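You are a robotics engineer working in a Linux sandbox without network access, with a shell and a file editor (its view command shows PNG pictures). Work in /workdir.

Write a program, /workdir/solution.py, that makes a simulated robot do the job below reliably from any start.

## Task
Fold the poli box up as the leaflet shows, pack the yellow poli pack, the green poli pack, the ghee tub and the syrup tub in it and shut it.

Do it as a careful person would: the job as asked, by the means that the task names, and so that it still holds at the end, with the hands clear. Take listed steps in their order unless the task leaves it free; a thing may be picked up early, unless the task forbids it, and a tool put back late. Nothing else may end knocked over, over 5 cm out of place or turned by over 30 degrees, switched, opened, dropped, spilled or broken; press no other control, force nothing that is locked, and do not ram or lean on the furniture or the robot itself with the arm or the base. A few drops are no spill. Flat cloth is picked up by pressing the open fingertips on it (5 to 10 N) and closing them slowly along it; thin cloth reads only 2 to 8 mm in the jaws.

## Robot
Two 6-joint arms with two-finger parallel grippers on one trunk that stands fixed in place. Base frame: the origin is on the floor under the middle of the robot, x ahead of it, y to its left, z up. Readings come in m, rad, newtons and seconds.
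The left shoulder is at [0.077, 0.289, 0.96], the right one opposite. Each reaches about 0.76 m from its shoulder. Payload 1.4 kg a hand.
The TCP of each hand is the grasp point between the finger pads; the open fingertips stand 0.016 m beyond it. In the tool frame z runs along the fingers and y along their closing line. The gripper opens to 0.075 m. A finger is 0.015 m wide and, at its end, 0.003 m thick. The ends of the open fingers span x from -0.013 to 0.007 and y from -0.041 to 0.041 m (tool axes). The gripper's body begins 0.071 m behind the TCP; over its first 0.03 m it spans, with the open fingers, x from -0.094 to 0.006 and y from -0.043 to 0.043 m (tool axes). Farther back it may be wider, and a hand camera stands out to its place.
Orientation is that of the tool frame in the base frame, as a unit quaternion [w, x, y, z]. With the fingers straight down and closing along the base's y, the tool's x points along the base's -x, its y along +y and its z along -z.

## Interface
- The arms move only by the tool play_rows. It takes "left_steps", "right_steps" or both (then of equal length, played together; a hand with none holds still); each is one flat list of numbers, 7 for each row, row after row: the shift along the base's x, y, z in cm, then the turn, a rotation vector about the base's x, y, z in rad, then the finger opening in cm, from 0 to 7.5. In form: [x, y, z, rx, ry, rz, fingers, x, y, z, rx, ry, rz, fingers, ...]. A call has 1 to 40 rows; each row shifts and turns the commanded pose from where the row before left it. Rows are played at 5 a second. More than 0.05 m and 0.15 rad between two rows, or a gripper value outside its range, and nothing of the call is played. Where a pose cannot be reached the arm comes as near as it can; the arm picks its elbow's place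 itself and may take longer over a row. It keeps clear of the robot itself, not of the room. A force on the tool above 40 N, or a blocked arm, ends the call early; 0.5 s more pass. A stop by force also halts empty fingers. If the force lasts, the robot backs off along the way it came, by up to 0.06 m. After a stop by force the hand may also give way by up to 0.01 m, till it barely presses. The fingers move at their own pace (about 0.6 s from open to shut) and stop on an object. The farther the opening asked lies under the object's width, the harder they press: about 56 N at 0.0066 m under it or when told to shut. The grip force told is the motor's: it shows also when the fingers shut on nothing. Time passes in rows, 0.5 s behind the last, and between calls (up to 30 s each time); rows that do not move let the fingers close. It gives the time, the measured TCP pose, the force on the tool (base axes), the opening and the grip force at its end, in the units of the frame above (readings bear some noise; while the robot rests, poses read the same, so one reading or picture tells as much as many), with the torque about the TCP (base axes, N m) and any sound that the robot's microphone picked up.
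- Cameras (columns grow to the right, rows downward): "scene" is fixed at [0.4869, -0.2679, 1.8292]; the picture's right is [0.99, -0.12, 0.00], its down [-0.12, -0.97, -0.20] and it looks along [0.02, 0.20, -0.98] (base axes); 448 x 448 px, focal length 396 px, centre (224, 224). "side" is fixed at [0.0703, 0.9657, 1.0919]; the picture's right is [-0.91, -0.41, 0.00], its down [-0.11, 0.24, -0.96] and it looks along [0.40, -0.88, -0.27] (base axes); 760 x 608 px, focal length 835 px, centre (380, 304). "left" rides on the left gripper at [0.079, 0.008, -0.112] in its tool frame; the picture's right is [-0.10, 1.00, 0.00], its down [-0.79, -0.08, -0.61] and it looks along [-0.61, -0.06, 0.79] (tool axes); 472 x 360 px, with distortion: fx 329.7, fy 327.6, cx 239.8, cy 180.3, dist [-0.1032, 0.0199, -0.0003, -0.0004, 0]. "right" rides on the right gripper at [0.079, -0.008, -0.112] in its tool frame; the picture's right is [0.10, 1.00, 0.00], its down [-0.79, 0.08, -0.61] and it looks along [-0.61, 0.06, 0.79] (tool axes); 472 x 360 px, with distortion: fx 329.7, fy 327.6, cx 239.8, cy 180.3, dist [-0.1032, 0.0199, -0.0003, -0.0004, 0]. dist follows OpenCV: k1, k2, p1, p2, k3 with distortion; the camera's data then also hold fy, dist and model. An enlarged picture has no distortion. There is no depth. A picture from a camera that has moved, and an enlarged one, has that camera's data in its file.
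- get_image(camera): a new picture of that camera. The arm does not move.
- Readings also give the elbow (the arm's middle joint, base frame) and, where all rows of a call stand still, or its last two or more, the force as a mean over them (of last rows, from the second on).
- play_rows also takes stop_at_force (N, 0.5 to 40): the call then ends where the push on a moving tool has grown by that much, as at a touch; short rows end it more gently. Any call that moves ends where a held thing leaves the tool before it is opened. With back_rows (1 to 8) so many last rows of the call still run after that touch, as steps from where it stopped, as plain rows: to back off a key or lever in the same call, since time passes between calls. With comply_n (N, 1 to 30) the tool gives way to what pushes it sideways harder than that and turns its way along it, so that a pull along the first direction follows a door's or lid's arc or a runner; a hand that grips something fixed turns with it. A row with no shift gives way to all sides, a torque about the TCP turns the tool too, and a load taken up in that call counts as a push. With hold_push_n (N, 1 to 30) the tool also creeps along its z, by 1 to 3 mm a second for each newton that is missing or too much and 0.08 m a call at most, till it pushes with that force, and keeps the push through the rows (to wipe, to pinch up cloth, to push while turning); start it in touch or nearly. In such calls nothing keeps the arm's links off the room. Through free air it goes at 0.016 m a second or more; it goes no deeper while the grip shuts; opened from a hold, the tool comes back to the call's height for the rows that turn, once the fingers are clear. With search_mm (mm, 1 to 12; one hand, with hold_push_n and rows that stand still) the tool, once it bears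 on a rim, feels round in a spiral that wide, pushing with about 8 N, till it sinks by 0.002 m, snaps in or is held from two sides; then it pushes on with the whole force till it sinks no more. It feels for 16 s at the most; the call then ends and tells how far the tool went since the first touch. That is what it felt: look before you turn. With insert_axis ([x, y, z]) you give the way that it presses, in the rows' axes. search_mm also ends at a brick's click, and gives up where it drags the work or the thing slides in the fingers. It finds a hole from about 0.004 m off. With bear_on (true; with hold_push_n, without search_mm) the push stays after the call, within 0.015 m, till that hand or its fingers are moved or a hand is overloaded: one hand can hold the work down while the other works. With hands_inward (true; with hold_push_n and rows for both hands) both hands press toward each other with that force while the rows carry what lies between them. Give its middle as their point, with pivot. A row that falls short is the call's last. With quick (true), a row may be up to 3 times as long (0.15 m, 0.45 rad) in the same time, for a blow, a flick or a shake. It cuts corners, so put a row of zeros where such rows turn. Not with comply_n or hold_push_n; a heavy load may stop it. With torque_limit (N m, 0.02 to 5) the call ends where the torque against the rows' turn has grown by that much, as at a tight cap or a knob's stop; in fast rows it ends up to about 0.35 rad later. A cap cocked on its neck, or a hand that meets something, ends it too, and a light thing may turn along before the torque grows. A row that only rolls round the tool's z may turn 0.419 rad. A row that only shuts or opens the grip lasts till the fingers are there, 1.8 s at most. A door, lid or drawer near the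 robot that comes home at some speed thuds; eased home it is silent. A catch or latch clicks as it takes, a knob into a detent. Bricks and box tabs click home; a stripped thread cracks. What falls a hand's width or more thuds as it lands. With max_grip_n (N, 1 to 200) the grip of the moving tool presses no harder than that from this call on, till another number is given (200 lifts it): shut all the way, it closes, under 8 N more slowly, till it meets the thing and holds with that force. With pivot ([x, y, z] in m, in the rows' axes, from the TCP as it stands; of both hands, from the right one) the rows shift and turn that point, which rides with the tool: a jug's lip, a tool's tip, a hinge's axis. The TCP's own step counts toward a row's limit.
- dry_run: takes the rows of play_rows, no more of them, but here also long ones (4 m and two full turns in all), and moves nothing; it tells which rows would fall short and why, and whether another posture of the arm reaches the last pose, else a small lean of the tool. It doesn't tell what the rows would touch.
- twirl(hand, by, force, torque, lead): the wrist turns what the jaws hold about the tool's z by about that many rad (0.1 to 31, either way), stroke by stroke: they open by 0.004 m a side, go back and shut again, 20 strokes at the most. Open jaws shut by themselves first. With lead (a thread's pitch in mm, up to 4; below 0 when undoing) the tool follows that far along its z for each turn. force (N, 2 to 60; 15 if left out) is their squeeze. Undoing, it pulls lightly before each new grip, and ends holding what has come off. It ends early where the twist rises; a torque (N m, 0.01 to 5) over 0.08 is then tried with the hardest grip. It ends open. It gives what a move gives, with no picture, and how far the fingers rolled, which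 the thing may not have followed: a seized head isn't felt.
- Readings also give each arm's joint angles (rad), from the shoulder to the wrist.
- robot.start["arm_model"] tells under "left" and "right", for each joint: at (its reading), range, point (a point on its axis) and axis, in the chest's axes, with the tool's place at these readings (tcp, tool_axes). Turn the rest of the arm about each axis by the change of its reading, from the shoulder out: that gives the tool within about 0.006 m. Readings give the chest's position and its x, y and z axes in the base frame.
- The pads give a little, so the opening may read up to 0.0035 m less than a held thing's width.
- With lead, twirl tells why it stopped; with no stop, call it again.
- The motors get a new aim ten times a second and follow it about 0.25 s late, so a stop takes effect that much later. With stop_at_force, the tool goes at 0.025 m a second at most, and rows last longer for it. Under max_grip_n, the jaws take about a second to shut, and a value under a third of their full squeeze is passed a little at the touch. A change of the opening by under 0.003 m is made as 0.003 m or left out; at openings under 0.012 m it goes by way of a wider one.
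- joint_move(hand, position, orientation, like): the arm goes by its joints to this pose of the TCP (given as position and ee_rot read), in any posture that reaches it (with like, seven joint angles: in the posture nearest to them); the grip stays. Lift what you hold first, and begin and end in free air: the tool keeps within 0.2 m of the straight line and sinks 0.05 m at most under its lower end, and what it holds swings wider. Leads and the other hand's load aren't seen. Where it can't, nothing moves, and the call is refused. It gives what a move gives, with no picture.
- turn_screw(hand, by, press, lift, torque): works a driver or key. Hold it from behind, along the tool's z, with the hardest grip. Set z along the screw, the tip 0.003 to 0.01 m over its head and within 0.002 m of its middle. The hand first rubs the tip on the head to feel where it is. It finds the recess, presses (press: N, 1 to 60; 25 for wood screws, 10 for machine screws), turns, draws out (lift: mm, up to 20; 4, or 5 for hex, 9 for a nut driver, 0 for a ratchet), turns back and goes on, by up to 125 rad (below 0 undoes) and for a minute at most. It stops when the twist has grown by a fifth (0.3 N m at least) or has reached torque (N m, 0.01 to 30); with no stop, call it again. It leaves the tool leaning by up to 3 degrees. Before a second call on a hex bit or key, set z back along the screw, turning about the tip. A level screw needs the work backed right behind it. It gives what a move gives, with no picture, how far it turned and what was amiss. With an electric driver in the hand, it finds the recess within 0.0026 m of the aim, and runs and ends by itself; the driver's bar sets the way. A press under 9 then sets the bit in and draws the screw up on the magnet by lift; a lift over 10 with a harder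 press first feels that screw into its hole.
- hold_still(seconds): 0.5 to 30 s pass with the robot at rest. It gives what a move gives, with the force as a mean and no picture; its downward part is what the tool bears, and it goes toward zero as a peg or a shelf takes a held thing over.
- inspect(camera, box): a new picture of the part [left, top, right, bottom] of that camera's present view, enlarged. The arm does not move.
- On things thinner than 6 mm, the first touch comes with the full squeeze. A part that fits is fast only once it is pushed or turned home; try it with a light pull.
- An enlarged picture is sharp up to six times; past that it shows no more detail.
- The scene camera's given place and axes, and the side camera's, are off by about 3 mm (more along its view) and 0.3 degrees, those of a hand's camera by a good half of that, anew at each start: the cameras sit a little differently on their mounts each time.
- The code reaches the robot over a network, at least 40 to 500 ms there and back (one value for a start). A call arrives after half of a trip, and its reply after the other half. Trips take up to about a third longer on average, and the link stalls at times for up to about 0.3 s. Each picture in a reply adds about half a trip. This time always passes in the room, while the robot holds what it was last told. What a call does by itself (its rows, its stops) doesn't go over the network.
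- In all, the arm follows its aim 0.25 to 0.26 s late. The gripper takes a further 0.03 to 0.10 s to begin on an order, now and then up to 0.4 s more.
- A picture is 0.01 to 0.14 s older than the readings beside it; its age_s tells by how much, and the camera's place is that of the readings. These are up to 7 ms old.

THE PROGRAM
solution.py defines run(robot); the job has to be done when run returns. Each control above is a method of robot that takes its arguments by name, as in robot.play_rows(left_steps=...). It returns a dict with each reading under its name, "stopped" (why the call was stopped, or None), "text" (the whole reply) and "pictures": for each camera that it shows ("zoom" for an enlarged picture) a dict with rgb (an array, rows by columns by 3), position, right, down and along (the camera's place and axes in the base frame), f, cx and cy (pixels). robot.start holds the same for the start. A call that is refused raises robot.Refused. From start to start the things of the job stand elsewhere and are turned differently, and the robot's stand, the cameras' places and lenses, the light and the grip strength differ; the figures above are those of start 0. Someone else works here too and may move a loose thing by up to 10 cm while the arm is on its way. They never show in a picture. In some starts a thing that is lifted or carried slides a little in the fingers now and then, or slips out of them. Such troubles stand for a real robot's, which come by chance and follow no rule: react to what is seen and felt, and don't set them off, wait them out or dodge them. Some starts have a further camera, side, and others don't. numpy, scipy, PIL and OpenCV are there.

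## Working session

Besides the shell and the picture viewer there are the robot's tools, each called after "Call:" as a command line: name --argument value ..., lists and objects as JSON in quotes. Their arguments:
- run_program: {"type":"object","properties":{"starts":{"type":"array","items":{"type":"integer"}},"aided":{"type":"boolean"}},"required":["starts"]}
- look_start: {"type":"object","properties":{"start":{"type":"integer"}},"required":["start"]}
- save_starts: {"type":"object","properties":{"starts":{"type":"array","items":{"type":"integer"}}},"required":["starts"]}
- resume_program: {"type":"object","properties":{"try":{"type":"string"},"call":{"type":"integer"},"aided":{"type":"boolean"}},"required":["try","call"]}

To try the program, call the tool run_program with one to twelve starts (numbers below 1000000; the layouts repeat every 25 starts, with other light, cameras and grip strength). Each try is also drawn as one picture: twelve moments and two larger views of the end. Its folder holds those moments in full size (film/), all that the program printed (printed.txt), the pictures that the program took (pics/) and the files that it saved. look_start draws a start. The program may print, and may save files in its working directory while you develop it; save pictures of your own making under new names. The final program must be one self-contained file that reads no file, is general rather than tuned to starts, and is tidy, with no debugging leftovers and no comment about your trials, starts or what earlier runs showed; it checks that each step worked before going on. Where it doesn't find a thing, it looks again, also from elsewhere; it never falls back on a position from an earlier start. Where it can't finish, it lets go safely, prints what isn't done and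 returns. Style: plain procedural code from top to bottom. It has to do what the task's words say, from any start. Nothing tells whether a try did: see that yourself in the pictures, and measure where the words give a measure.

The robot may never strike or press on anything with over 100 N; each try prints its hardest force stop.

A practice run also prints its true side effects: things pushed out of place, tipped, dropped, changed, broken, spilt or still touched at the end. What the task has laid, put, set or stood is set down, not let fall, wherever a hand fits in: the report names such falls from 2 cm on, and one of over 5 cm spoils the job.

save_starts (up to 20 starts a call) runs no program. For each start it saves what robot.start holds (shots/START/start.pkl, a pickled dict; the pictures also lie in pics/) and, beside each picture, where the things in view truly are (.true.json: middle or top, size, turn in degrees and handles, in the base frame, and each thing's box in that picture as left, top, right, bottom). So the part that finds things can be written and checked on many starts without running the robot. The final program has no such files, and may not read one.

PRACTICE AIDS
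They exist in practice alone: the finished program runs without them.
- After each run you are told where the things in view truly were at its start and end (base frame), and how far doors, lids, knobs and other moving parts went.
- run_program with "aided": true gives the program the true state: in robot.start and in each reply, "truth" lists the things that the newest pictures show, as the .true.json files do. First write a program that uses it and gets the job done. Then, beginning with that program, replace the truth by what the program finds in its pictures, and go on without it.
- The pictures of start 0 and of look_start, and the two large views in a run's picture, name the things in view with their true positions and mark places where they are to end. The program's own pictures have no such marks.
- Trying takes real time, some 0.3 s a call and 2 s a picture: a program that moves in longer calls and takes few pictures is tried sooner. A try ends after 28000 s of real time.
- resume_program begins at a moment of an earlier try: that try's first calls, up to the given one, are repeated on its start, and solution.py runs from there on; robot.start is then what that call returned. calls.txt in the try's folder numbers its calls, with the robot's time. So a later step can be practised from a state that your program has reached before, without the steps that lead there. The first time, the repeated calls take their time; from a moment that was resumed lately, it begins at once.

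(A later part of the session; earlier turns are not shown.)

```bash
cd /workdir; cat dev/40_cal.py dev/42_room.py
```

```text
# ---------------------------------------------------------------- calibration on the flat blank

def edge_normals(cam, points, normals):
    """Pixels of edge points, and the unit normals of the edges in the picture."""
    uv = project(cam, points)
    out = project(cam, points + normals * MM) - uv
    tangent = project(cam, points + np.cross(normals, EZ) * MM) - uv
    across = np.c_[tangent[:, 1], -tangent[:, 0]]
    across *= np.sign((across * out).sum(1))[:, None] / (np.linalg.norm(across, axis=1)[:, None] + 1e-9)
    return uv, across


def fit_blank(cam, reach, doubt):
    """Turn and shift a camera till the flat blank's edges fall on those in its picture.

    Gives the camera, the information matrix of its pose and the number of edge points that were found.
    """
    points, normals = S["flat edges"]
    points, normals = to_world(points), normals @ box_axes().T
    d = (points - cam["position"]) @ cam["axes"]
    seen = (d[:, 2] > 0.03) & (np.linalg.norm(d, axis=1) < 1.5 * d[:, 2])
    points, normals = points[seen], normals[seen]
    gx, gy = slopes(cam)
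    wide_x, wide_y = slopes(cam, 1.7)
    size = np.array(gx.shape[::-1])
    uv, across = edge_normals(cam, points, normals)
    centre, span = np.array([cam["cx"], cam["cy"]]), np.arange(-reach, reach + 1, 2)
    shifts = np.stack(np.meshgrid(span, span), -1).reshape(-1, 2)
    best = (-1e9, 0.0, (0, 0))
    for roll in np.radians(np.arange(-(reach // 6), reach // 6 + 1)) * ("hand" in cam):
        px = np.round((uv - centre) @ rot(EZ * roll)[:2, :2].T + centre + shifts[:, None]).astype(int)
        inside = ((px >= 0) & (px < size)).all(-1)
        px[~inside] = 0
        fall = -(wide_x[px[..., 1], px[..., 0]] * across[:, 0] + wide_y[px[..., 1], px[..., 0]] * across[:, 1])
        score = (np.clip(fall, -0.02, 0.04) * inside).sum(1)
        best = max(best, (score.max(), roll, tuple(shifts[score.argmax()])))
    v = np.array([0, 0, 0, best[2][1] / cam["f"], -best[2][0] / cam["f"], -best[1]])
    prior = np.diag(np.asarray(doubt) ** -2.0)
    for width in (8, 6, 4, 3, 2, 2):
        uv, across = edge_normals(nudged(cam, v), points, normals)
        offsets = np.arange(-width, width + 0.1, 0.25)
        probe = uv[:, None] + offsets[:, None] * across[:, None]
        fall = -(sample(gx, probe) * across[:, :1] + sample(gy, probe) * across[:, 1:])
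        peak = fall.argmax(1)
        found = (fall.max(1) > 0.025) & (peak > 0) & (peak < len(offsets) - 1)
        J = np.stack([((project(nudged(cam, v + e * 1e-4), points) - uv) * across).sum(1) / 1e-4 for e in np.eye(6)], 1)
        step = np.zeros(6)
        for _ in range(5):
            weight = found / (1 + ((offsets[peak] - J @ step) / (width / 4)) ** 2)
            information = J.T @ (J * weight[:, None])
            step = np.linalg.solve(information + prior, J.T @ (weight * offsets[peak]) - prior @ v)
        v += step
    return nudged(cam, v), information, int((weight > 0.4).sum())


def in_box_frame(cam, box):
    R = rot(EZ * box[3])
    return R.T @ (cam["position"] - box[:3]), R.T @ cam["axes"]


def sight_blank(cam, reach):
    """Measure where a camera stands to the blank, and keep that for the calibration."""
    fitted, information, count = fit_blank(corrected(cam), reach, [0.01] * 3 + [0.06] * 3)
    if count < 50:
        return False
    slack = np.diag(np.array([0.0005] * 3 + [0.0018] * 3) ** 2) * ("hand" in cam)
    spread = np.linalg.inv(information + np.eye(6) * 1e-3) + slack
    bare = {k: cam[k] for k in ("position", "axes", "hand", "q", "tool") if k in cam}
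    S["sights"].append((bare, in_box_frame(fitted, S["box"]), np.linalg.cholesky(np.linalg.inv(spread)).T))
    return True


def solve_calibration():
    """The errors of the arms and cameras and the blank's pose that explain all sights best."""
    slots = {"left": np.arange(18), "right": np.arange(18, 36), "scene": np.arange(36, 42)}
    guess = np.r_[ARM_GUESS, ARM_GUESS, np.zeros(6), S["box"][:2], TABLE, S["box"][3]]
    doubt = np.r_[ARM_DOUBT, ARM_DOUBT, 0.003, 0.003, 0.006, [0.005] * 3, 0.1, 0.1, 0.002, 0.5]
    x = np.r_[S["cal"]["left"], S["cal"]["right"], S["cal"]["scene"], S["box"]]

    def miss(x, cam, seen, scale):
        p, R = in_box_frame(corrected(cam, x[slots[cam.get("hand", "scene")]]), x[42:])
        return scale @ np.r_[seen[1].T @ (p - seen[0]), rotvec(seen[1].T @ R)]

    for _ in range(3):
        A, b = np.diag(doubt ** -2.0), (guess - x) / doubt ** 2
        for sight in S["sights"]:
            r, J = miss(x, *sight), np.zeros((6, len(x)))
            for k in np.r_[slots[sight[0].get("hand", "scene")], 42:46]:
                J[:, k] = (miss(x + np.eye(len(x))[k] * 1e-5, *sight) - r) / 1e-5
            weight = 1 / (1 + r @ r / 60)
            A, b = A + weight * J.T @ J, b - weight * J.T @ r
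        x = x + np.linalg.solve(A, b)
    S["cal"].update({name: x[index] for name, index in slots.items()})
    S["box"] = x[42:]
    return [float(np.linalg.norm(miss(x, *sight))) for sight in S["sights"]]


CAMERA = np.array([79.0, 0.0, -112.0])


def calibrate(hand, count):
    """Look at the blank from poses that differ in all joints."""
    rng, poses = np.random.default_rng(0), []
    for _ in range(1500):
        target = to_world([rng.uniform(-90, 90), rng.uniform(-130, 60), 0])
        R = (turn(EZ, heading(hand, target)) @ turn(EY, rng.uniform(-50, 15)) @ turn(EX, rng.uniform(-35, 35))
             @ turn(EZ, rng.uniform(-90, 90)) @ DOWN)
        look = R @ unit([-0.4, 0, 0.9])
        eye = target - look * rng.uniform(0.21, 0.30)
        p = eye - R @ CAMERA * MM
        if look[2] > -0.7 or eye[0] < 0.23 or p[0] < 0.25 or p[2] < TABLE + 0.085:
            continue
        q, room = inverse(hand, p, R)
        if room > 0.05 and abs(q[5]) < 1.7 and abs(q[3]) < 1.4 and q[2] > 0.45 and rank([(0, hand, [(p, R, 75.0, NO_LOAD)], None)], [tray_solid()], least=20):
            poses.append((q, p, R))
        if len(poses) == 50:
            break
    chosen = poses[:1]
    while len(chosen) < min(count, len(poses)):
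        chosen.append(max(poses, key=lambda a: min(np.linalg.norm((a[0] - b[0]) * [2, 2, 1, 2, 2, 1]) for b in chosen)))
    for k, (q, p, R) in enumerate(sorted(chosen, key=lambda a: a[0][5])):
        travel(hand, (p, R, 75.0, NO_LOAD), 130 if k == 0 else 0)
        if sight_blank(hand_picture(hand), 36 if k < 2 else 18):
            misses = solve_calibration()
    print(hand, np.round(misses[-count:]))



# ---------------------------------------------------------------- the room

LEAFLET = np.array([0.21, 0.185, 0.258])  # half its width, and how far back and up its sheet slopes
PACK, TUB, TRAY = np.array([62.5, 23, 13]), np.array([21, 21, 15.5]), np.array([130, 100, 6])  # half sizes, mm
# in the order of packing: half size and place in the box
GOODS = {"yellow poli pack": (PACK, (0, -50)), "green poli pack": (PACK, (0, 4)),
         "ghee tub": (TUB, (-36, 54)), "syrup tub": (TUB, (36, 54))}


def robot_mask(cam, reply):
    """What the robot covers in a picture of the scene camera."""
    mask = np.zeros(cam["rgb"].shape[:2], np.uint8)
    paint(mask, cam, np.array([(x, y, z) for x in (-0.06, 0.18) for y in (-0.44, 0.44) for z in (0.779, 0.9)]))
    for hand in HANDS:
        for middle, radius in zip(balls(hand, joints(hand, reply), reply[hand + "_finger_gap"] / MM), RADII):
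            size = (radius + 0.012 + 0.01 * (radius > 0.04)) * cam["f"] / ((middle - cam["position"]) @ cam["axes"][:, 2])
            cv2.circle(mask, project(cam, middle).round().astype(int).tolist(), int(size) + 1, 1, -1)
    return mask > 0


def cells(points):
    """Indices of points in the table plan."""
    index = np.round((np.asarray(points)[..., :2] - PLAN[:2]) / PLAN[2]).astype(int)
    return tuple(np.moveaxis(np.clip(index, 0, np.array(PLAN[3:]) - 1), -1, 0))


def fill(outlines):
    """The cells of the table plan within polygons."""
    mask = np.zeros(PLAN[3:], np.uint8)
    for outline in outlines:
        cv2.fillPoly(mask, [np.round((np.asarray(outline)[:, :2] - PLAN[:2]) / PLAN[2]).astype(np.int32)[:, ::-1].copy()], 1)
    return mask > 0


def largest(mask):
    labels = ndimage.label(mask)[0]
    return mask & (labels == np.argmax(np.r_[0, np.bincount(labels.ravel())[1:]]))


def distances(mask):
    """How far (mm) each cell of the plan is from the marked ones."""
    return cv2.distanceTransform(np.uint8(~mask), cv2.DIST_L2, 5) * PLAN[2] / MM


def rectangle(mask):
    """The pose of the least rectangle about cells of the plan, with its x along its length."""
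    middle, size, degrees = cv2.minAreaRect((np.argwhere(mask) * PLAN[2] + PLAN[:2]).astype(np.float32))
    return np.array([*middle, S["box"][2], np.radians(degrees + 90 * (size[1] > size[0]))])


def footprint(pose, half):
    return to_world(np.array([(1, 1, 0), (1, -1, 0), (-1, -1, 0), (-1, 1, 0)]) * half, pose)


def solid(pose, half):
    return block(pose[:3] + EZ * half[2] * MM, rot(EZ * pose[3]), half * MM)


def tray_solid():
    return solid(S["tray"], TRAY + [0, 0, 12])


def in_frame(pose, points):
    """Points (mm) in the frame of a thing."""
    return (points - pose[:3]) @ rot(EZ * pose[3]) / MM


def carrier(name):
    """What one of the goods lies on: the box, the tray or the table."""
    for thing, half in (("box", [90, 95]), ("tray", TRAY[:2])):
        if (np.abs(in_frame(S[thing], S["goods"][name][:3])[:2]) < half).all():
            return thing
    return "table"


def find_leaflet(cams, blank):
    """The middle of the foot of the leaflet's sheet and the way it faces, or None."""
    def rim(out):
        u, v = np.linspace(-0.95, 0.95, 14), np.linspace(0.05, 0.7, 6)
        sides = [np.c_[0 * v + sign * (1 + out), v, v] for sign in (-1, 1)]
        return np.vstack([np.c_[u, 0 * u - out, 0 * u + max(0, -out)], *sides]) * LEAFLET

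    u, v = (g.ravel() for g in np.meshgrid(np.linspace(-0.8, 0.8, 6), [0.2, 0.45, 0.7]))
    inner, outer = np.vstack([rim(-0.025), rim(-0.06), np.c_[u, v, v] * LEAFLET]), np.vstack([rim(0.03), rim(0.12)])
    maps = []
    for cam in cams:
        rgb = cam["rgb"].astype(np.float32) / S["paper"]
        white = (rgb[..., 2] > 0.9 * rgb[..., 0]) & (rgb.min(2) > 0.55)
        white = ndimage.gaussian_filter(ndimage.binary_closing(white, iterations=2) * 2.0 - 1, 1.2)
        own = np.zeros(white.shape, np.uint8)
        cv2.fillConvexPoly(own, cv2.convexHull(project(cam, plan_points(TABLE)[blank]).astype(np.int32)), 1)
        maps.append(np.where(cam["hidden"], 0, np.where(own, -1, white)))
    white = np.pad(np.sum(maps, 0) / np.maximum(np.sum(np.array(maps) != 0, 0), 1), 1)

    def score(poses):
        c, s = np.cos(poses[:, 2:]), np.sin(poses[:, 2:])
        total = 0
        for sign, P in ((1, inner), (-1, outer)):
            world = np.stack([poses[:, :1] + c * P[:, 0] - s * P[:, 1], poses[:, 1:2] + s * P[:, 0] + c * P[:, 1], TABLE + P[:, 2] + 0 * c], -1)
            px = np.clip(project(cams[0], world).round().astype(int) + 1, 0, len(white) - 1)
            total = total + sign * white[px[..., 1], px[..., 0]].sum(1)
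        return total

    poses = np.mgrid[0.25:1.0:0.02, -0.5:0.8:0.02, -2.2:0.3:0.08].reshape(3, -1).T
    for step in (0.005, 0.002, 0.002):
        poses = poses[score(poses).argmax()] + np.mgrid[-3:4, -3:4, -3:4].reshape(3, -1).T * step * np.array([1, 1, 4])
    scores = score(poses)
    return poses[scores.argmax()] if scores.max() > 30 else None


def read_room(cams):
    """From pictures of the flat blank on its table: where the table is, and what stands on it."""
    blank = fill([to_world(np.c_[panel[3], np.zeros(len(panel[3]))]) for panel in PANELS.values()])
    views = np.array([plan_view(cam, TABLE) for cam in cams])
    seen = np.array([plan_view(dict(cam, rgb=~cam["hidden"] * np.float32(1)), TABLE) > 0.99 for cam in cams])
    view = ndimage.gaussian_filter(np.where(seen[-1, ..., None], views[-1], views[0]), (1, 1, 0)) + 4
    seen = seen.any(0)
    S["paper"] = np.median(view[blank & seen], 0)
    tint = np.log(view[..., ::2] / view[..., 1:2])
    ring = ndimage.binary_dilation(blank, iterations=12) & ~ndimage.binary_dilation(blank, iterations=3) & seen
    wood = np.median(tint[ring & (tint[..., 0] - tint[..., 1] > np.log(S["paper"][0] / S["paper"][2]) + 0.12)], 0)
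    table = seen & (np.abs(tint - wood) < [0.11, 0.13]).all(-1) & (view[..., 1] > 0.22 * S["paper"][1])
    table = ndimage.binary_opening(table | ndimage.binary_dilation(blank, iterations=2), iterations=2)
    labels = ndimage.label(table)[0]
    table &= np.bincount(labels.ravel())[labels] > 2500
    sure = table & ~ndimage.binary_dilation(blank, iterations=3) | ndimage.binary_erosion(blank, iterations=12)
    top = fill([cv2.convexHull((np.argwhere(sure) * PLAN[2] + PLAN[:2]).astype(np.float32))[:, 0]])
    things = ndimage.binary_opening(top & seen & ~table & (np.abs(tint - wood) > 0.2).any(-1), iterations=5)
    teal = seen & top & (tint[..., 0] - np.log(S["paper"][0] / S["paper"][1]) < -0.3)
    S["tray"] = rectangle(teal & ndimage.binary_fill_holes(largest(ndimage.binary_closing(teal, iterations=3))))
    known = [footprint(S["tray"], TRAY)]
    leaflet = find_leaflet(cams, blank)
    if leaflet is not None:
        foot, M = np.array([*leaflet[:2], TABLE]), rot(EZ * leaflet[2])
        A, b = block(foot + M @ (LEAFLET * [0, 0.5, 0.5]), M, LEAFLET * [1, 0.55, 0.53])
        face = M @ unit([0, -LEAFLET[2], LEAFLET[1]])
        S["room"]["leaflet"] = np.vstack([A, face]), np.r_[b, face @ foot + 0.005]
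        sheet = foot + np.array([(1, 0, 0), (1, 1, 1), (-1, 1, 1), (-1, 0, 0)]) * LEAFLET @ M.T
        eye = cams[0]["position"]
        known.append(eye + (sheet - eye) * (eye[2] - TABLE) / (eye[2] - sheet[:, 2:]))
    things = ndimage.binary_opening(things & ~ndimage.binary_dilation(fill(known), iterations=8), iterations=4)
    trunk = np.linalg.norm(plan_points(0), axis=-1) < 0.11
    S["clutter"], S["top"] = distances(things | trunk), distances(~top)
    for hand, way in zip(HANDS, (EY, -EY)):  # beyond the table's ends there may be a wall
        S["room"][hand] = -way[None], np.array([-max(0.53, (plan_points(0)[top] @ way).max())])


def outline_points(angles, names=PANELS, step=15):
    """Points along the edges of the panels, in the box frame."""
    frames, points = panel_frames(angles), []
    for name in names:
        flat = np.vstack([along_outline(PANELS[name][3], step)[0], PANELS[name][3]])
        points.append(np.c_[flat, np.full(len(flat), CARD / 2)] @ frames[name][0].T + frames[name][1])
    return np.vstack(points)


def swept(states):
    return np.vstack([outline_points({**S["angles"], **state}, step=25) for state in states])


def placed(points, boxes):
    """Points of the box frame in the base frame, for each of many poses of the box."""
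    c, s, (x, y, z) = np.cos(boxes[:, 3:]), np.sin(boxes[:, 3:]), np.asarray(points, float).T * MM
    return np.stack([c * x - s * y, s * x + c * y, z + 0 * c], -1) + boxes[:, None, :3]


def floor_room(name):
    """How far each cell of the plan is from what lies on the table, other than this thing and its load."""
    outlines = [footprint(pose, GOODS[k][0]) for k, pose in S["goods"].items() if carrier(k) == "table"]
    if name != "tray":
        outlines.append(footprint(S["tray"], TRAY))
    else:
        lows = [to_world(points[points[:, 2] < 45]) for points in (outline_points(S["angles"], [panel], 5) for panel in PANELS)]
        outlines += [cv2.convexHull(low[:, :2].astype(np.float32))[:, 0] for low in lows if len(low)]
    return distances(fill(outlines))


def elbow_room(name, poses, points, floor=None):
    """How far (mm) points of the box or the tray keep from all else, and its footing from the table's edge, at many poses."""
    world, floor = placed(points, poses), floor_room(name) if floor is None else floor
    footing = placed([(x, y, 0) for x in (-1, 1) for y in (-1, 1)] * np.array((80, 85, 0) if name == "box" else (105, 75, 0)), poses)
    gaps = [floor[cells(world[:, points[:, 2] < 45])].min(1), S["clutter"][cells(world[:, points[:, 2] < 120])].min(1),
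            S["top"][cells(footing)].min(1) + 6]
    gaps += [(world @ A.T - b).max(-1).min(1) / MM for A, b in (SHELF, *S["room"].values())]
    return np.min(gaps, 0)
```

```bash
cd /workdir; cat dev/45_slide.py dev/50_fold.py dev/52_pry.py
```

```text
# ---------------------------------------------------------------- sliding the box and the tray

GRID = np.array([0.02, 0.02, 0, np.radians(10)])
WAY = np.array([1, 1, 0, 0.15])  # what a shift and a turn count toward the length of a way
GOOD = 54  # the merit of a plan that leaves room for errors


def shape_of(name):
    if name == "box":
        return outline_points(S["angles"], step=30)
    rim = along_outline(footprint(np.zeros(4), TRAY)[:, :2] / MM, 15)[0]
    return np.c_[rim, np.full(len(rim), 40)]


def carried(pose, start, end):
    """Where a pose that keeps its place on a thing is when the thing has been moved."""
    M = rot(EZ * (end[3] - start[3]))
    return end[:3] + M @ (pose[0] - start[:3]), M @ pose[1], *pose[2:]


def shift(name, pose):
    """Take note that the box or the tray has moved, with what lies on it."""
    for k in [k for k in S["goods"] if carrier(k) == name]:
        S["goods"][k] = np.r_[carried((S["goods"][k][:3], np.eye(3)), S[name], pose)[0], S["goods"][k][3] + pose[3] - S[name][3]]
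    S[name] = pose


def standing_sides():
    return [name for name in SIDES if S["angles"][name] > 70 and S["angles"]["back wall"] + S["angles"]["lid"] < 120]


def ways(name, floor=None):
    """The poses to which the box or the tray can be slid, the lengths of the ways, and a function that gives a way."""
    turns = 18 if name == "tray" or standing_sides() else 0
    index = np.mgrid[-25:26, -30:31, 0:1, -turns:turns + 1][:, :, :, 0]
    poses, points, floor = S[name] + np.moveaxis(index, 0, -1) * GRID, shape_of(name), floor_room(name) if floor is None else floor
    reach = np.min([np.linalg.norm((poses[:, :, 0, :3] - foot)[..., :2], axis=-1) for foot, _ in S["feet"].values()], 0)
    near = (S["top"][cells(poses[:, :, 0])] > 60) & (reach < max(0.62, reach[25, 30] + 0.02))
    near[25, 30] = True
    room = np.full(poses.shape[:3], -np.inf)
    for k in range(room.shape[2]):
        room[near, k] = elbow_room(name, poses[near, k], points, floor)
    free = room > min(room[25, 30, turns] - 2, 8)
    number = np.pad(np.where(free, np.cumsum(free).reshape(free.shape) - 1, -1), 1, constant_values=-1)
    poses, room, links = poses[free], room[free], []
    for step in np.mgrid[-1:2, -1:2, -1:2].reshape(3, -1).T[:13]:
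        a, b = number.ravel(), np.roll(number, step, (0, 1, 2)).ravel()
        a, b = a[(a >= 0) & (b >= 0)], b[(a >= 0) & (b >= 0)]
        links.append((np.linalg.norm((poses[a] - poses[b]) * WAY, axis=1) * (1 + 40 / np.maximum(room[[a, b]].min(0), 2) ** 1.5), a, b))
    length, a, b = (np.concatenate(column) for column in zip(*links))
    lengths, before = dijkstra(sparse.csr_matrix((length, (a, b)), (len(poses),) * 2), False, number[26, 31, turns + 1], True)
    kept = np.flatnonzero(np.isfinite(lengths) & ((room > 10) | (lengths == 0)))

    def route(pose):
        chain = [kept[np.linalg.norm((poses[kept] - pose) * WAY, axis=1).argmin()]]
        while before[chain[-1]] >= 0:
            chain.append(before[chain[-1]])
        return poses[chain[::-1]]

    return poses[kept], lengths[kept], route


def along(option, start, poses, fixed, riding):
    """An option's clearance when the thing that it works on, and the obstacles that ride with it, are at each of many poses."""
    hand, gaps = option[1], np.full(len(poses), -np.inf)
    p, R, opening, load = (a[0] for a in stacked([option[2]]))
    spins = Rotation.from_rotvec((poses[:, 3:] - start[3]) * EZ).as_matrix()
    p, R = (p - start[:3]) @ spins.swapaxes(1, 2) + poses[:, None, :3], spins[:, None] @ R
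    fit = np.flatnonzero(inverse(hand, p, R)[1].min(1) > 0.03)
    for part in np.array_split(fit, len(fit) // 300 + 1) if len(fit) else []:
        loads = (load.reshape(-1, 3) @ spins[part].swapaxes(1, 2)).reshape(len(part), -1, 6)
        clear, middles = assess(hand, p[part], R[part], opening + 0 * loads[..., 0], loads, fixed)
        middles = (middles[:, ::2] - poses[part, None, None, :3]) @ spins[part, None] + start[:3]
        gaps[part] = np.min([clear] + [distance(middles, solid).min(1) / MM for solid in riding], 0)
    return gaps


def rough_merits(options, start, poses, fixed, riding, enough=20):
    """For each of many poses of a thing, the merit of the best option for one hand."""
    merits = np.full(len(poses), -np.inf)
    for option in sorted(options, key=lambda option: option[0]):
        open_ = np.flatnonzero(merits < 0.7 * enough - option[0])
        if len(open_):
            gaps = along(option, start, poses[open_], fixed, riding)
            merits[open_] = np.maximum(merits[open_], np.where(gaps > 0, np.minimum(gaps, enough) - option[0], -np.inf))
    return merits


def on_thing(thing, point, axes, opening):
    """The pose with the fingertips at a point, given in the frame of a thing."""
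    M = rot(EZ * thing[3])
    return thing[:3] + M @ (point - axes[:, 2] * TIP) * MM, M @ axes, float(opening), NO_LOAD


def handles(name):
    """Options to slide a thing, the fixed obstacles and those that ride with it. Its details tell how hard a hand presses."""
    grips = []
    if name == "tray":
        riding = [solid(pose, GOODS[k][0]) for k, pose in S["goods"].items() if carrier(k) == "tray"]
        rim = [(x * 128, y, 90) for x in (-1, 1) for y in (-70, 0, 70)] + [(x, y * 98, 0) for y in (-1, 1) for x in (-100, -45, 45, 100)]
        for x, y, yaw in rim:
            for flip in (0, 180):
                for tilt, sway in ((-42, 0), (-28, 0), (-14, 0), (0, 0), (20, 0), (0, -12), (0, 12), (-20, -12), (-20, 12)):
                    axes = turn(EZ, yaw + flip) @ turn(EX, sway) @ turn(EY, tilt) @ DOWN
                    grip = on_thing(S["tray"], np.array([x, y, 4 + abs(tilt) / 10]), axes, 28)
                    grips.append((abs(tilt) / 6 + abs(sway) / 2, loaded(grip, -EZ * 3), 0))
        fixed = panels()
    else:
        for side in standing_sides():
            for y in (-55, -20, 20, 55):
                for flip in (-1, 1):
                    grips += [(abs(lean) / 5 + abs(y) / 30, tool((PANELS[side][1][0], y, 28), turn(EX, lean) @ facing(EX, flip), 30), 0)
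                              for lean in (-35, -18, 0, 18, 35)]
        shut = S["angles"]["back wall"] > 45
        for x, y, z in [] if grips else [(0, -91, 51)] if shut else [(x, y, CARD + 1) for x in (-45, 0, 45) for y in (-50, 0, 50)]:
            for yaw in (90, 270) if shut else range(0, 360, 30):
                grips += [(abs(tilt) / 6 + np.hypot(x, y) / 30, tool((x, y, z + abs(tilt) / 12), turn(EZ, yaw) @ turn(EY, tilt) @ DOWN, 70), 10)
                          for tilt in (-36, -18, 0, 18)]
        fixed, riding = [tray_solid()], [] if shut else sweeping([{}], SIDES)
    return [(cost, hand, [raised(grip, 85), grip], press) for cost, grip, press in grips for hand in HANDS], fixed, riding


def drag(option, path):
    """Pinch a thing or press on it, and take it along a path."""
    _, hand, (above, grip), press = option
    travel(hand, above)
    move(hand, grip, step=8)
    held = grip if press else (*grip[:2], 0.0, NO_LOAD)
    poses = [carried(held, path[0], pose) for pose in path]
    if press:
        push = unit((path[-1] - path[0])[:3]) * (0.35 * press + 0.4 * len(S["packed"]))
        move(hand, loaded(held, -EZ * press), *[loaded(pose, push - EZ * press) for pose in poses], loaded(poses[-1], -EZ * press), poses[-1], step=12)
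    else:
        play({hand: [(*held[:3], grip[3])] * 4})
        if not 0.8 < gap(hand) < 7:
            raise Setback("the pinch missed")
        move(hand, *poses, step=12)
    end = (*poses[-1][:2], grip[2], NO_LOAD)
    play({hand: [end] * 4})
    move(hand, raised(end, 85), step=12)


def slide(name, path):
    """Take the box or the tray along a path, with as few grips as will do."""
    print("sliding the", name, "to", np.round(path[-1] * [1000, 1000, 0, 57.3])[[0, 1, 3]])
    while len(path) > 1:
        path = np.vstack([S[name], path[1:]])
        options, fixed, riding = handles(name)
        best = (-np.inf, None, 0)
        for _, option, _ in rank(options, fixed + riding, least=2):
            gaps = along(option, path[0], path, fixed, riding)
            count = np.argmin(np.r_[gaps, 0] > 2)
            best = max(best, (12 * count + gaps[:count].min(initial=15) - option[0], option, count), key=lambda entry: entry[0])
        _, option, count = best
        if count < 2:
            raise Setback("no hand can take the " + name + " farther")
        drag(option, path[:count])
        shift(name, path[count - 1])
        park(option[1])
        look_at(name)
        path = path[count - 1:]


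def best_station(job, enough):
    """The merit of the best place for a job, and the way there."""
    start, (boxes, lengths, route) = S["box"], ways("box")
    works, obstacles, holds, _, *shapes = job()
    kept = (np.round((boxes - start)[:, [0, 1, 3]] / GRID[[0, 1, 3]]).sum(1) % 2 == 0) | (len(boxes) < 1500)
    reach = np.array([np.linalg.norm((boxes[:, :3] - foot)[:, :2], axis=1) for foot, _ in S["feet"].values()])
    kept &= (reach.max(0) < 0.68 if holds else True) & (reach.min(0) < 0.56)
    if shapes:
        kept[kept] = elbow_room("box", boxes[kept], swept(shapes)[::2]) > 10
    boxes, costs, best = boxes[kept], 18 * lengths[kept], (-np.inf, None)
    merits = rough_merits(works, start, boxes, [tray_solid()], obstacles) - costs - 100 * np.maximum(reach.max(0)[kept] - 0.54, 0) * bool(holds)
    for tries in range(40):
        if not len(boxes) or merits.max() + 50 <= best[0] + 3 or tries > 8 and best[0] > enough:
            break
        k = merits.argmax()
        S["box"] = boxes[k]
        best = max(best, (plan(job)[0] - costs[k], route(boxes[k])), key=lambda entry: entry[0])
        S["box"] = start
        merits[np.linalg.norm((boxes - boxes[k]) * WAY, axis=1) < 0.045] = -np.inf
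    return best


def stow_tray():
    """Slide the tray out of the way, to where a hand can still take it. Tells whether it has moved."""
    trays, lengths, route = ways("tray")
    outlines = placed(shape_of("tray")[::3], trays)[..., :2]
    gains = np.minimum(np.linalg.norm(outlines - [0.42, 0.08], axis=-1).min(1), 0.3) - 0.12 * lengths
    better = np.argsort(-gains)[:600]
    better = better[gains[better] > gains[lengths.argmin()] + 0.02]
    options, fixed, riding = handles("tray")
    better = better[rough_merits(options, S["tray"], trays[better], fixed, riding) > 8]
    if len(better):
        slide("tray", route(trays[better[0]]))
    return len(better) > 0


def ready(job):
    """Bring the box to a place where a job can be done, and give the options for the two hands."""
    for tries in range(4):
        merit, work, hold = plan(job)
        if merit > GOOD - 14 * tries:
            break
        better, path = best_station(job, GOOD)
        if better < GOOD - 10 and stow_tray():
            better, path = best_station(job, GOOD)
        if better > merit + 2:
            slide("box", path)
        elif work:
            break
    else:
        merit, work, hold = plan(job)
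    if not work:
        raise Setback("there is no room for it")
    print("  merit %.0f" % merit, desc(work), desc(hold))
    return work, hold


# ---------------------------------------------------------------- folding

TORQUE = 1.6  # what a crease needs to go on folding, N mm for each mm of its length
OVERFOLD = 152.0  # folded this far, a crease comes back to about a right angle


def springs_back_to(angle):
    return max(0.0, 0.62 * (angle - 13))


def on_panel(name, point, angle=None):
    """Where a point of the flat blank is now, or would be with its panel at this angle."""
    point = np.asarray(point, float)
    while name != "base":
        parent, hinge, axis, _ = PANELS[name]
        hinge = np.array([*hinge, CARD / 2])
        point = turn(axis, S["angles"][name] if angle is None else angle) @ (point - hinge) + hinge
        name, angle = parent, None
    return point


def facing(out, flip):
    """Tool axes with the fingers straight down, closing along a direction."""
    return np.array([np.cross(flip * out, -EZ), flip * out, -EZ]).T


def pad_corner(axes, side, opening):
    """The lowest corner of a finger's pad, in the tool frame."""
    return np.array([np.clip(-60 * axes[2, 0], -6.3, 6.3), side * opening / 2, TIP])


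def holds_at(places, press, push=(0, 0, 0)):
    """Options for pressing the blank on the table with shut fingers, at places (cost, x, y)."""
    options = []
    for hand in HANDS:
        for cost, x, y in places:
            ahead = turn(EZ, heading(hand, to_world([x, y, 0])) - np.degrees(S["box"][3]))
            for tilt, sway in ((0, 0), (15, -15), (15, 15), (22, 0), (32, -15), (32, 15), (35, 0), (46, 0)):
                for roll in (-90, -45, 0, 45, 90):
                    axes = ahead @ turn(EY, -tilt) @ turn(EX, sway) @ turn(EZ, roll) @ DOWN
                    pose = tool((x, y, CARD + 2 + tilt / 15), axes, 0, force=np.add(push, -EZ * press))
                    options.append((cost + tilt / 12 + abs(sway) / 15 + abs(roll) / 60, hand, [pose], (press, 0.65, 0)))
    return options


def take_hold(hold):
    _, hand, (pose,), (press, *_) = hold
    loose = (*pose[:3], NO_LOAD)
    travel(hand, (pose[0] + EZ * 0.012, *loose[1:]))
    move(hand, loose, loaded(pose, -EZ * press), step=4)


def loaded(pose, force):
    """The pose with a force (base frame) at the fingertips."""
    return (*pose[:3], np.r_[force, np.cross(pose[1][:, 2] * TIP * MM, force)])


def work(hand, poses, hold, step=5.0):
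    """Move one hand while the other holds the blank down and against its push."""
    path, last = [], S["aim"][hand]
    for pose in poses:
        path += line(last, pose, step)
        last = pose
    held = [loaded(hold[2][0], -hold[3][1] * pose[3][:3] * [1, 1, 0] - EZ * hold[3][0]) for pose in path]
    play({hand: path, hold[1]: held})


def pinch_and_turn(hand, strokes, hold, dwell=0.0):
    come, fold, back, go = strokes[:4]
    if hold:
        take_hold(hold)
    travel(hand, come[0], 80)
    move(hand, come[1], step=8)
    play({hand: [come[2]] * 4})
    if not 0.8 < gap(hand) < 7:
        raise Setback("the pinch missed")
    move(hand, *fold, step=10)
    if dwell:
        S["reply"] = S["robot"].hold_still(seconds=dwell)
    move(hand, *back, step=10)
    play({hand: [go[0]] * 3})
    move(hand, go[1], step=12)


def attempt(job, action, names):
    """Do a job once, get the hands clear, and see how the panels of these names have come to rest."""
    print(action.__name__, names[0])
    try:
        (_, hand, _, strokes), hold = ready(job)
        S["angles"].update(action(names[0], hand, strokes, hold))
        park(hand)
        park(other(hand))
    except Setback as reason:
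        print("setback:", reason)
        let_go()
    look_at("box", names)


def handiest(names, least, job):
    """One after the other, the panel that is easiest to work on of those that do not yet rest at the least angle."""
    for tries in range(3 * len(names) + 3):
        left = [name for name in names if S["angles"][name] < least - tries // len(names)]
        if not left:
            return
        yield max(left, key=lambda name: plan(lambda: job(name))[0]) if left[1:] else left[0]
    raise Trouble("the " + left[0] + " will not stay folded")


def ears_of(side):
    return [name for name in PANELS if PANELS[name][0] == side]


def pry_poses(name, y, upright):
    """One fingertip bears on the base by the crease, while the other is squeezed against the side's edge and takes it up."""
    _, point, axis, _ = PANELS[name]
    out = np.cross(EZ, axis)
    side = np.sign(upright[:, 1] @ out)

    def pose(angle, off=0.0, up=0.0, load=1.0, spread=0.0):
        tip = on_panel(name, [139.6 * out[0], y, 0], angle) + out * off
        span = tip - [point[0] - 7 * out[0], y, CARD + angle / 28]
        axes, opening = turn(axis, np.degrees(np.arctan2(span[2], span @ out))) @ upright, np.linalg.norm(span)
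        outer = turn(axis, angle) @ (EZ * min(angle / 13, 1) * TORQUE * 186 / 48 - out * 12) * (off == 0) - EZ * spread
        net = -(EZ * 20 + out * 4.5 * (off == 0)) * load
        return tool(tip - span + EZ * up, axes, opening, pad_corner(axes, -side, opening), net, np.cross(span * MM, outer))

    down = [pose(0, 6, up=12, load=0), pose(0, 6, load=0), pose(0, 6, spread=5)]
    lift = [pose(0, spread=5)] * 4 + [pose(0, spread=1)] + [pose(a) for a in np.linspace(3, 27, 9)]
    return down, lift, [pose(27, 6, load=0.8), pose(20, 10, up=6, load=0)]


def pry_job(name):
    works = []
    for y in (-55, 0, 55):
        for flip in (-1, 1):
            for lean in (-30, -15, 0, 15, 30):
                down, lift, away = strokes = pry_poses(name, y, turn(EX, lean) @ facing(EX, flip))
                works += [(abs(lean) / 2 + abs(y) / 30, hand, [down[0], lift[0], lift[-1], away[-1]], strokes) for hand in HANDS]
    return works, panels((name, *ears_of(name))), [], []


def side_stroke(name, y, upright):
    """A pad goes under the edge of a side that stands off the table, takes it right over and lets it back."""
    _, point, axis, _ = PANELS[name]
    out, rest = np.cross(EZ, axis), S["angles"][name]
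    side = np.sign(upright[:, 1] @ out)

    def pose(angle, under, share=0.0, push=0.0, off=0.0, down=0.0):
        wedge, opening = np.interp(angle, (35, 110), (15, -12)), np.interp(angle, (95, 140), (75, 30))
        axes, M = turn(axis, -wedge) @ upright, turn(axis, angle)
        past = np.clip((angle + wedge - 85) / 10, 0, 1)
        tip = on_panel(name, [139.6 * out[0], y, 0], angle) - under * (turn(axis, max(angle, 90 - wedge)) @ out) + off * out
        torque = share * TORQUE * 186 * np.interp(angle, (40, 70, 135, 150), (1, 0.8, 0.8, 1.3))
        return tool(tip, axes, opening, pad_corner(axes, side, opening), M @ (EZ * torque / (48 - under * past) - out * push) - EZ * down)

    gap = min(49.5 * np.sin(np.radians(rest)), 15.0)
    stroke = [pose(rest, -12, off=11), pose(rest, gap, off=10, down=3 * (gap < 15)),
              pose(rest, gap, 0, 2, down=2 * (gap < 15)), pose(rest + 3, gap, 0.2, 4 * (gap < 15))]
    stroke += [pose(a, np.interp(a, (50, 85), (gap, 15)), min(1.0, (a - rest) / (rest / 0.62 + 13 - rest)), np.interp(a, (25, 55), (4, 2.5)))
               for a in np.linspace(rest + 13, OVERFOLD + 6, 12)]
    return stroke + [pose(a, 15, (a - 90) / 85, 1) for a in (135, 115, 95)] + [pose(85, 4, off=12)]


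def side_job(name):
    sign = np.sign(PANELS[name][1][0])
    works = []
    for y in (-70, -35, 0, 35, 70):
        for flip in (-1, 1):
            for lean in (-30, -15, 0, 15, 30):
                stroke = side_stroke(name, y, turn(EX, lean) @ facing(EX, flip))
                works += [(abs(lean) / 3 + abs(y) / 30, hand, [stroke[k] for k in (1, 4, 7, 10, 13, 15)], stroke) for hand in HANDS]
    places = [(max(0, -sign * x - 20) / 5 + abs(y) / 40, x, y) for x in sign * np.array([-55, -35, -15]) for y in (-85, -55, -20, 20, 55, 85)]
    solids = panels() + panels(**{name: 120}) + panels(**{name: OVERFOLD})
    return works, panels((name, *ears_of(name))), holds_at(places, 15, (sign * 5, 0, 0)), solids


def pry(name, hand, strokes, hold):
    down, lift, away = strokes
    travel(hand, down[0], 70)
    move(hand, *down[1:], step=6)
    play({hand: [(p, R, 0.0, load) for p, R, _, load in lift]}, max_grip_n=14)
    S["aim"][hand] = (*S["aim"][hand][:2], gap(hand), S["aim"][hand][3])
    move(hand, *away, step=10, max_grip_n=200)
    return {name: 7.0}


def lift_side(name, hand, stroke, hold):
    take_hold(hold)
    travel(hand, stroke[0], 60)
    work(hand, stroke[1:16], hold)
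    work(hand, stroke[16:], hold, 8)
    return {name: 87.0, **dict.fromkeys(ears_of(name), -15.0)}


def fold_sides():
    for name in handiest(SIDES, 84, side_job):
        if S["angles"][name] < 12:
            attempt(lambda: pry_job(name), pry, [name])
        attempt(lambda: side_job(name), lift_side, [name, *ears_of(name)])
```

```bash
cd /workdir; cat dev/55_fold2.py dev/57_lid.py
```

```text
def pinching(name, tip, way, flip, opening=0.0, back=0.0, **angles):
    """The pose that has a panel between the fingers; they point `way` degrees from the flat blank's X."""
    R, t = panel_frames({**S["angles"], **angles})[name]
    z = turn(EZ, way) @ EX
    axes = np.array([np.cross(flip * EZ, z), flip * EZ, z]).T
    return tool(R @ ([*tip, CARD / 2] - back * z) + t, R @ axes, opening)


def ear_stroke(name, flip, lean, end):
    """The fingers take the ear from above and turn it about its crease, while the side leans out a little."""
    sx, sy = np.sign(PANELS[name][3][0])
    side, rest = PANELS[name][0], S["angles"][name]
    tip = sx * 121, sy * (93.3 + (42 if flip * sx * sy < 0 else 33))

    def pose(angle, opening=0.0, back=0.0):
        return pinching(name, tip, 90 + sx * 90 + lean, flip, opening, back, **{name: angle, side: 88})

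    last = springs_back_to(end)
    return ([pose(rest, 40, 35), pose(rest, 40), pose(rest)], [pose(a) for a in np.linspace(rest, end, 13)[1:]],
            [pose(a) for a in np.linspace(end, last, 7)[1:]], [pose(last, 30), pose(last, 30, 35)], last)


def flat_places():
    """Where the blank may be held against a level push."""
    places = [(0, x, y) for x in (-50, 0, 50) for y in (-55, 0, 55)]
    return places + [(1, x, y) for x in (-60, 0, 60) for y in (-180, -125, 125, 190, 260)]


def ear_job(name):
    works = []
    for end in (158, 100):
        if springs_back_to(end) > S["angles"][name] + 35 or end > 150:
            for flip in (-1, 1):
                for lean in (-15, 0, 15):
                    come, fold, _, go, _ = strokes = ear_stroke(name, flip, lean, end)
                    keys = come[:2] + fold[1::2] + go[1:]
                    works += [(abs(lean) / 3 + (end < 150) * 12, hand, keys, strokes) for hand in HANDS]
    solids = panels() + panels(**{name: 60}) + panels(**{name: 120})
    return works, panels((name, PANELS[name][0])), holds_at(flat_places(), 8), solids


def roll_ear(name, hand, strokes, hold):
    pinch_and_turn(hand, strokes, hold)
    return {name: min(strokes[4], 84.0)}


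def fold_ears():
    for name in handiest(EARS, 80, ear_job):
        attempt(lambda: ear_job(name), roll_ear, [name])


def wall_end(x, front, top, inner):
    """A point on the free edge of the inner wall, the wall's normal and the way out along it."""
    R, t = panel_frames({**S["angles"], "front wall": front, "wall top": top, "inner wall": inner})["inner wall"]
    return R @ [x, -198, 0] + t, R[:, 2], -R[:, 1]


def wall_lift_stroke(x, upright):
    """A pad bears against the free edge of the flat front wall and lifts it."""
    axes = turn(EX, 3) @ upright

    def pose(front, share=0.0, push=0.0, off=0.0, down=0.0, up=0.0):
        tip = wall_end(x, front, 8 * share, 7 * share)[0] - EY * off + EZ * up
        return tool(tip, axes, 75, pad_corner(axes, -np.sign(upright[1, 1]), 75), EY * push + EZ * (2 * share - down))

    return [pose(0, off=11, up=10), pose(0, off=11), pose(0, off=10, down=4), pose(0, 0, 2, down=4), pose(0, 0, 6.5, down=4),
            pose(0, 0, 6.5), pose(6, 0.5, 6), pose(13, 1, 5), pose(25, 1, 4.3), pose(42, 1, 3.8), pose(30, 0.5, 2), pose(18, off=14)]


def wall_roll_stroke(x, upright):
    """The inner finger takes the wall up and rolls it over, while the outer one comes down behind it and backs it up."""
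    need = TORQUE * 180
    front, top, inner = (S["angles"][name] for name in ("front wall", "wall top", "inner wall"))

    def pose(front, top, inner, lever=np.inf, push=0.0, off=0.0):
        total = front + top + inner
        axes = turn(EX, np.interp(total, (190, 255), (15, 0))) @ upright
        end, normal, out = wall_end(x, front, top, inner)
        margin = min(np.interp(total, (150, 190), (19, 11)), end[2] - 3)
        tip = end - margin * (out if total > 90 else EZ) - 1.5 * (normal if total > 90 else EY) - EY * off
        opening = max(0.0, (tip[1] + 96.5 + np.interp(total, (190, 230), (5, 0))) / abs(axes[1, 1]))
        force = normal * need / (lever - margin * (total > 90)) - out * push - EZ * np.interp(total, (205, 240), (0, 9))
        at = pad_corner(axes, np.sign(upright[1, 1]), opening + 3) - EZ * 1.5
        backing = max(0.0, (1.25 * need + np.cross(tip - [x, -96.5, 1.5], force)[0]) / 45) * (total > 190)
        pose = tool(tip, axes, opening, at, force)
        return (*pose[:3], pose[3] + tool(tip, axes, opening, at + axes.T @ ([x, -98, 46] - tip), EY * backing)[3])

    stroke = [pose(front, top, inner, off=14), pose(front, top, inner, push=2.5)]
    stroke += [pose(a, top + 7, inner + 6, 100, np.interp(a, (20, 60), (3, 1))) for a in np.linspace(front + 13, 90, 6)]
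    stroke += [pose(90, a, inner + 11, 59, 2) for a in np.linspace(top + 15, 90, 6)]
    return stroke + [pose(90, 90, a, 46.5) for a in np.linspace(inner + 24, 76, 6)]


def wall_job(stroke, keys):
    works = []
    for x in (-20, 0, 20):
        for flip in (-1, 1):
            for lean in (-35, -22, -10, 0, 10, 22, 35):
                poses = stroke(x, turn(EY, lean) @ facing(EY, flip))
                works += [(abs(lean) / 3 + abs(x) / 20, hand, [poses[k] for k in keys], poses) for hand in HANDS]
    places = [(abs(x) / 30 + max(0, y - 30) / 8, x, y) for x in (-50, -25, 0, 25, 50) for y in (10, 35, 55, 70)]
    return works, panels((*FRONT, "left front ear", "right front ear")), holds_at(places, 14, (0, -5, 0)), panels()


def seat_job():
    works = []
    for flip in (-1, 1):
        for lean in (-30, -15, 0, 15, 30):
            axes = turn(EX, lean) @ facing(EX, flip)
            poses = [tool((0, -92, z + abs(lean) / 12), axes, 70, force=-EZ * force) for z, force in ((72, 0), (52, 0), (51, 24))]
            works += [(abs(lean) / 2, hand, poses, poses) for hand in HANDS]
    return works, panels(FRONT), [], []


def lift_wall(name, hand, stroke, hold):
    take_hold(hold)
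    travel(hand, stroke[0], 60)
    work(hand, stroke[1:], hold)
    return {name: 18.0}


def roll_wall(name, hand, stroke, hold):
    take_hold(hold)
    travel(hand, stroke[0], 70)
    work(hand, stroke[1:], hold)
    p, R, _, load = stroke[-1]
    play({hand: [(p, R, 0.0, load)] * 7}, max_grip_n=40)
    if not 6 < gap(hand) < 12:
        raise Setback("the front wall has not closed")
    move(hand, (p, R, 30.0, NO_LOAD), rows=4, max_grip_n=200)
    return dict.fromkeys(FRONT, 90.0)


def seat_tabs(name, hand, poses, hold):
    travel(hand, poses[0], 80)
    move(hand, *poses[1:], *poses[1::-1], step=5)
    return dict.fromkeys(FRONT, 90.0)


def fold_front():
    for _ in range(7):
        total = sum(S["angles"][name] for name in FRONT)
        if total < 12:
            attempt(lambda: wall_job(wall_lift_stroke, (0, 4, 9)), lift_wall, FRONT[:1])
        elif total < 255:
            attempt(lambda: wall_job(wall_roll_stroke, (0, 4, 7, 10, 13, 16, 19)), roll_wall, FRONT)
        else:
            attempt(seat_job, seat_tabs, FRONT)
            if S["clicks"] >= 2:
                return
    raise Trouble("the front wall's tabs are not home")


def exerting(pose, point, force, moment=(0, 0, 0)):
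    """The pose with a force at a point and a moment, given in the box frame."""
    B = box_axes()
    return (*pose[:3], np.r_[B @ force, np.cross(to_world(point) - pose[0], B @ force) + B @ moment])


def tilt_stroke(name, y, lean, flip, end):
    """The fingers take a side and stand the box on its back, so that the table folds the back wall."""
    sx = np.sign(PANELS[name][1][0])

    def pose(tilt, opening=0.0, back=0.0, share=0.0):
        held = pinching(name, (sx * 113, y), 90 + sx * (90 - lean), flip, opening, back, base=tilt)
        return exerting(held, (0, 96.5, 0), -EZ * 2.5 * share, -EX * 0.3 * share)

    return ([pose(0, 30, 50), pose(0, 30), pose(0)], [pose(a, share=1) for a in np.linspace(0, end, 11)[1:]],
            [pose(a, share=max(0.0, a / end * 2 - 1)) for a in np.linspace(end, 0, 11)[1:]], [pose(0, 30), pose(0, 30, 50)])


def tilt_job(end=70):
    works = []
    for name in SIDES:
        for y in (-10, 25, 45, 65):
            for flip in (-1, 1):
                for lean in (10, 22, 34, 46, 58):
                    come, fold, back, go = strokes = tilt_stroke(name, y, lean, flip, end)
                    keys = come[:2] + fold[1::2] + back[4:5] + go
                    works += [(abs(lean - end / 2) / 8, hand, keys, strokes) for hand in HANDS]
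    rest = {"back wall": springs_back_to(end - 5)}
    states = [{}, {}] + [{"base": a, "back wall": a} for a in np.r_[np.linspace(0, end, 6)[1:], end / 2]] + [rest, rest]
    return works, sweeping(states, SIDES), [], [], *states[2::2]


def lid_state(total):
    """How the back wall and the lid share a push that brings the lid to this angle from the table."""
    wall, lid = S["angles"]["back wall"], S["angles"]["lid"]
    first = min(1.0, (total - wall - lid) / (90 - wall + 11 + 0.6 * lid))
    return {"back wall": wall + (90 - wall) * first, "lid": total - wall - (90 - wall) * first}


def on_lid(x, length, state):
    """A point on the outside of the lid, so far from its crease, and the way in which it is pushed shut."""
    R, t = panel_frames({**S["angles"], **state})["lid"]
    return R @ [x, 144.6 + length, 0] + t, R[:, 2]


def lid_stroke(x, axes, totals):
    """The shut fingers take the lid by its end and push it over."""
    def pose(total, share, off=0.0):
        length = np.interp(total, (90, 150), (195, 120)) if total > 90 else 223
        point, normal = on_lid(x, length, lid_state(total))
        tip = point + axes[:, 2] * 28 * (total <= 90) + EY * (5 + off)
        return tool(tip, axes, 0, force=normal * share * TORQUE * 180 / length)

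    rest = S["angles"]["back wall"] + S["angles"]["lid"]
    return [pose(totals[0], 0, 25)] + [pose(a, 0.8) for a in totals[1:]], [pose(a, 0.3) for a in totals[-2:3:-1]] + [pose(65, 0, 30)]


def lid_job(end=130):
    totals = np.linspace(S["angles"]["back wall"] + S["angles"]["lid"], end, 9)
    works = []
    for x in (-50, 0, 50):
        for roll in range(0, 360, 45):
            for lean in (-30, 0, 30):
                for tilt in (0, 20):
                    strokes = lid_stroke(x, turn(EX, -tilt) @ turn(EY, lean) @ turn(EZ, roll) @ DOWN, totals)
                    works += [(abs(lean) / 6 + abs(x) / 25 + tilt / 10, hand, strokes[0], strokes) for hand in HANDS]
    states = [lid_state(a) for a in totals]
    places = [(abs(x) / 30, x, y) for x in (-40, 0, 40) for y in (-50, -30, -10)]
    return works, sweeping(states, ("lid", "lid flap")), holds_at(places, 12), sweeping(states), *states[::2]


def roll_stroke(name, tip, way, flip, end, yielding={}):
    """The fingers take a panel and turn it about its crease; the panels that bear it give way to the angles given."""
    rest, last = S["angles"][name], springs_back_to(end)

    def state(angle, share):
        return {name: angle, **{k: S["angles"][k] + (v - S["angles"][k]) * share for k, v in yielding.items()}}

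    def pose(angle, share=0.0, opening=0.0, back=0.0):
        return pinching(name, tip, way, flip, opening, back, **state(angle, share))

    fold, back = np.linspace((rest, 0), (end, 1), 13)[1:], np.linspace((end, 1), (last, 0), 7)[1:]
    strokes = ([pose(rest, 0, 45, 40), pose(rest, 0, 45), pose(rest)], [pose(*a) for a in fold], [pose(*a) for a in back],
               [pose(last, 0, 25), pose(last, 0, 25, 40)])
    return strokes, strokes[0][:2] + strokes[1][1::2] + strokes[3][1:], [state(*a) for a in [(rest, 0)] * 2 + [*fold[1::2], (last, 0)]]


def base_places():
    return [(0, x, y) for x in (-50, 0, 50) for y in (-55, -20, 20)]


def wing_job(name, end=164):
    sx, works = np.sign(PANELS[name][1][0]), []
    for lean in (6, 12, 18):
        strokes, keys, states = roll_stroke(name, (sx * 119, 294), -90 - sx * lean, -sx, end)
        works += [(abs(lean - 12) / 3, hand, keys, strokes) for hand in HANDS]
    return works, sweeping(states, (name, "lid"), ("lid flap",)), holds_at(base_places(), 10), sweeping(states), *states[::3]


def flap_job(end=95):
    works = []
    for x in (-40, 0, 40):
        for flip in (-1, 1):
            for lean in (-30, -15, 0, 15, 30):
                strokes, keys, states = roll_stroke("lid flap", (x, 344), lean - 90, flip, end, {"back wall": S["angles"]["back wall"] - 15})
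                works += [(abs(lean) / 6 + abs(x) / 25, hand, keys, strokes) for hand in HANDS]
    return works, sweeping(states, ("lid flap", "lid")), holds_at(base_places(), 10), sweeping(states), *states[::3]


def tilt_box(name, hand, strokes, hold):
    pinch_and_turn(hand, strokes, hold)
    return {"back wall": 22.0}


def push_lid(name, hand, strokes, hold):
    push, back = strokes
    take_hold(hold)
    travel(hand, push[0], 110)
    work(hand, push[1:] + back, hold, 10)
    return {"back wall": 40.0, "lid": 16.0}


def roll_wing(name, hand, strokes, hold):
    pinch_and_turn(hand, strokes, hold, 5.0)
    return {name: 93.0, "lid flap": -7.0}


def roll_flap(name, hand, strokes, hold):
    pinch_and_turn(hand, strokes, hold)
    return {name: 50.0}


def fold_lid():
    for name in handiest(["back wall"], 14, None):
        attempt(tilt_job, tilt_box, BACK)
    for name in handiest(["back wall"], 32, None):
        attempt(lid_job, push_lid, BACK)
    for name in handiest(WINGS, 89, wing_job):
        attempt(lambda: wing_job(name), roll_wing, [name, "lid flap"])
    for name in handiest(["lid flap"], 43, None):
        attempt(flap_job, roll_flap, [name])
```

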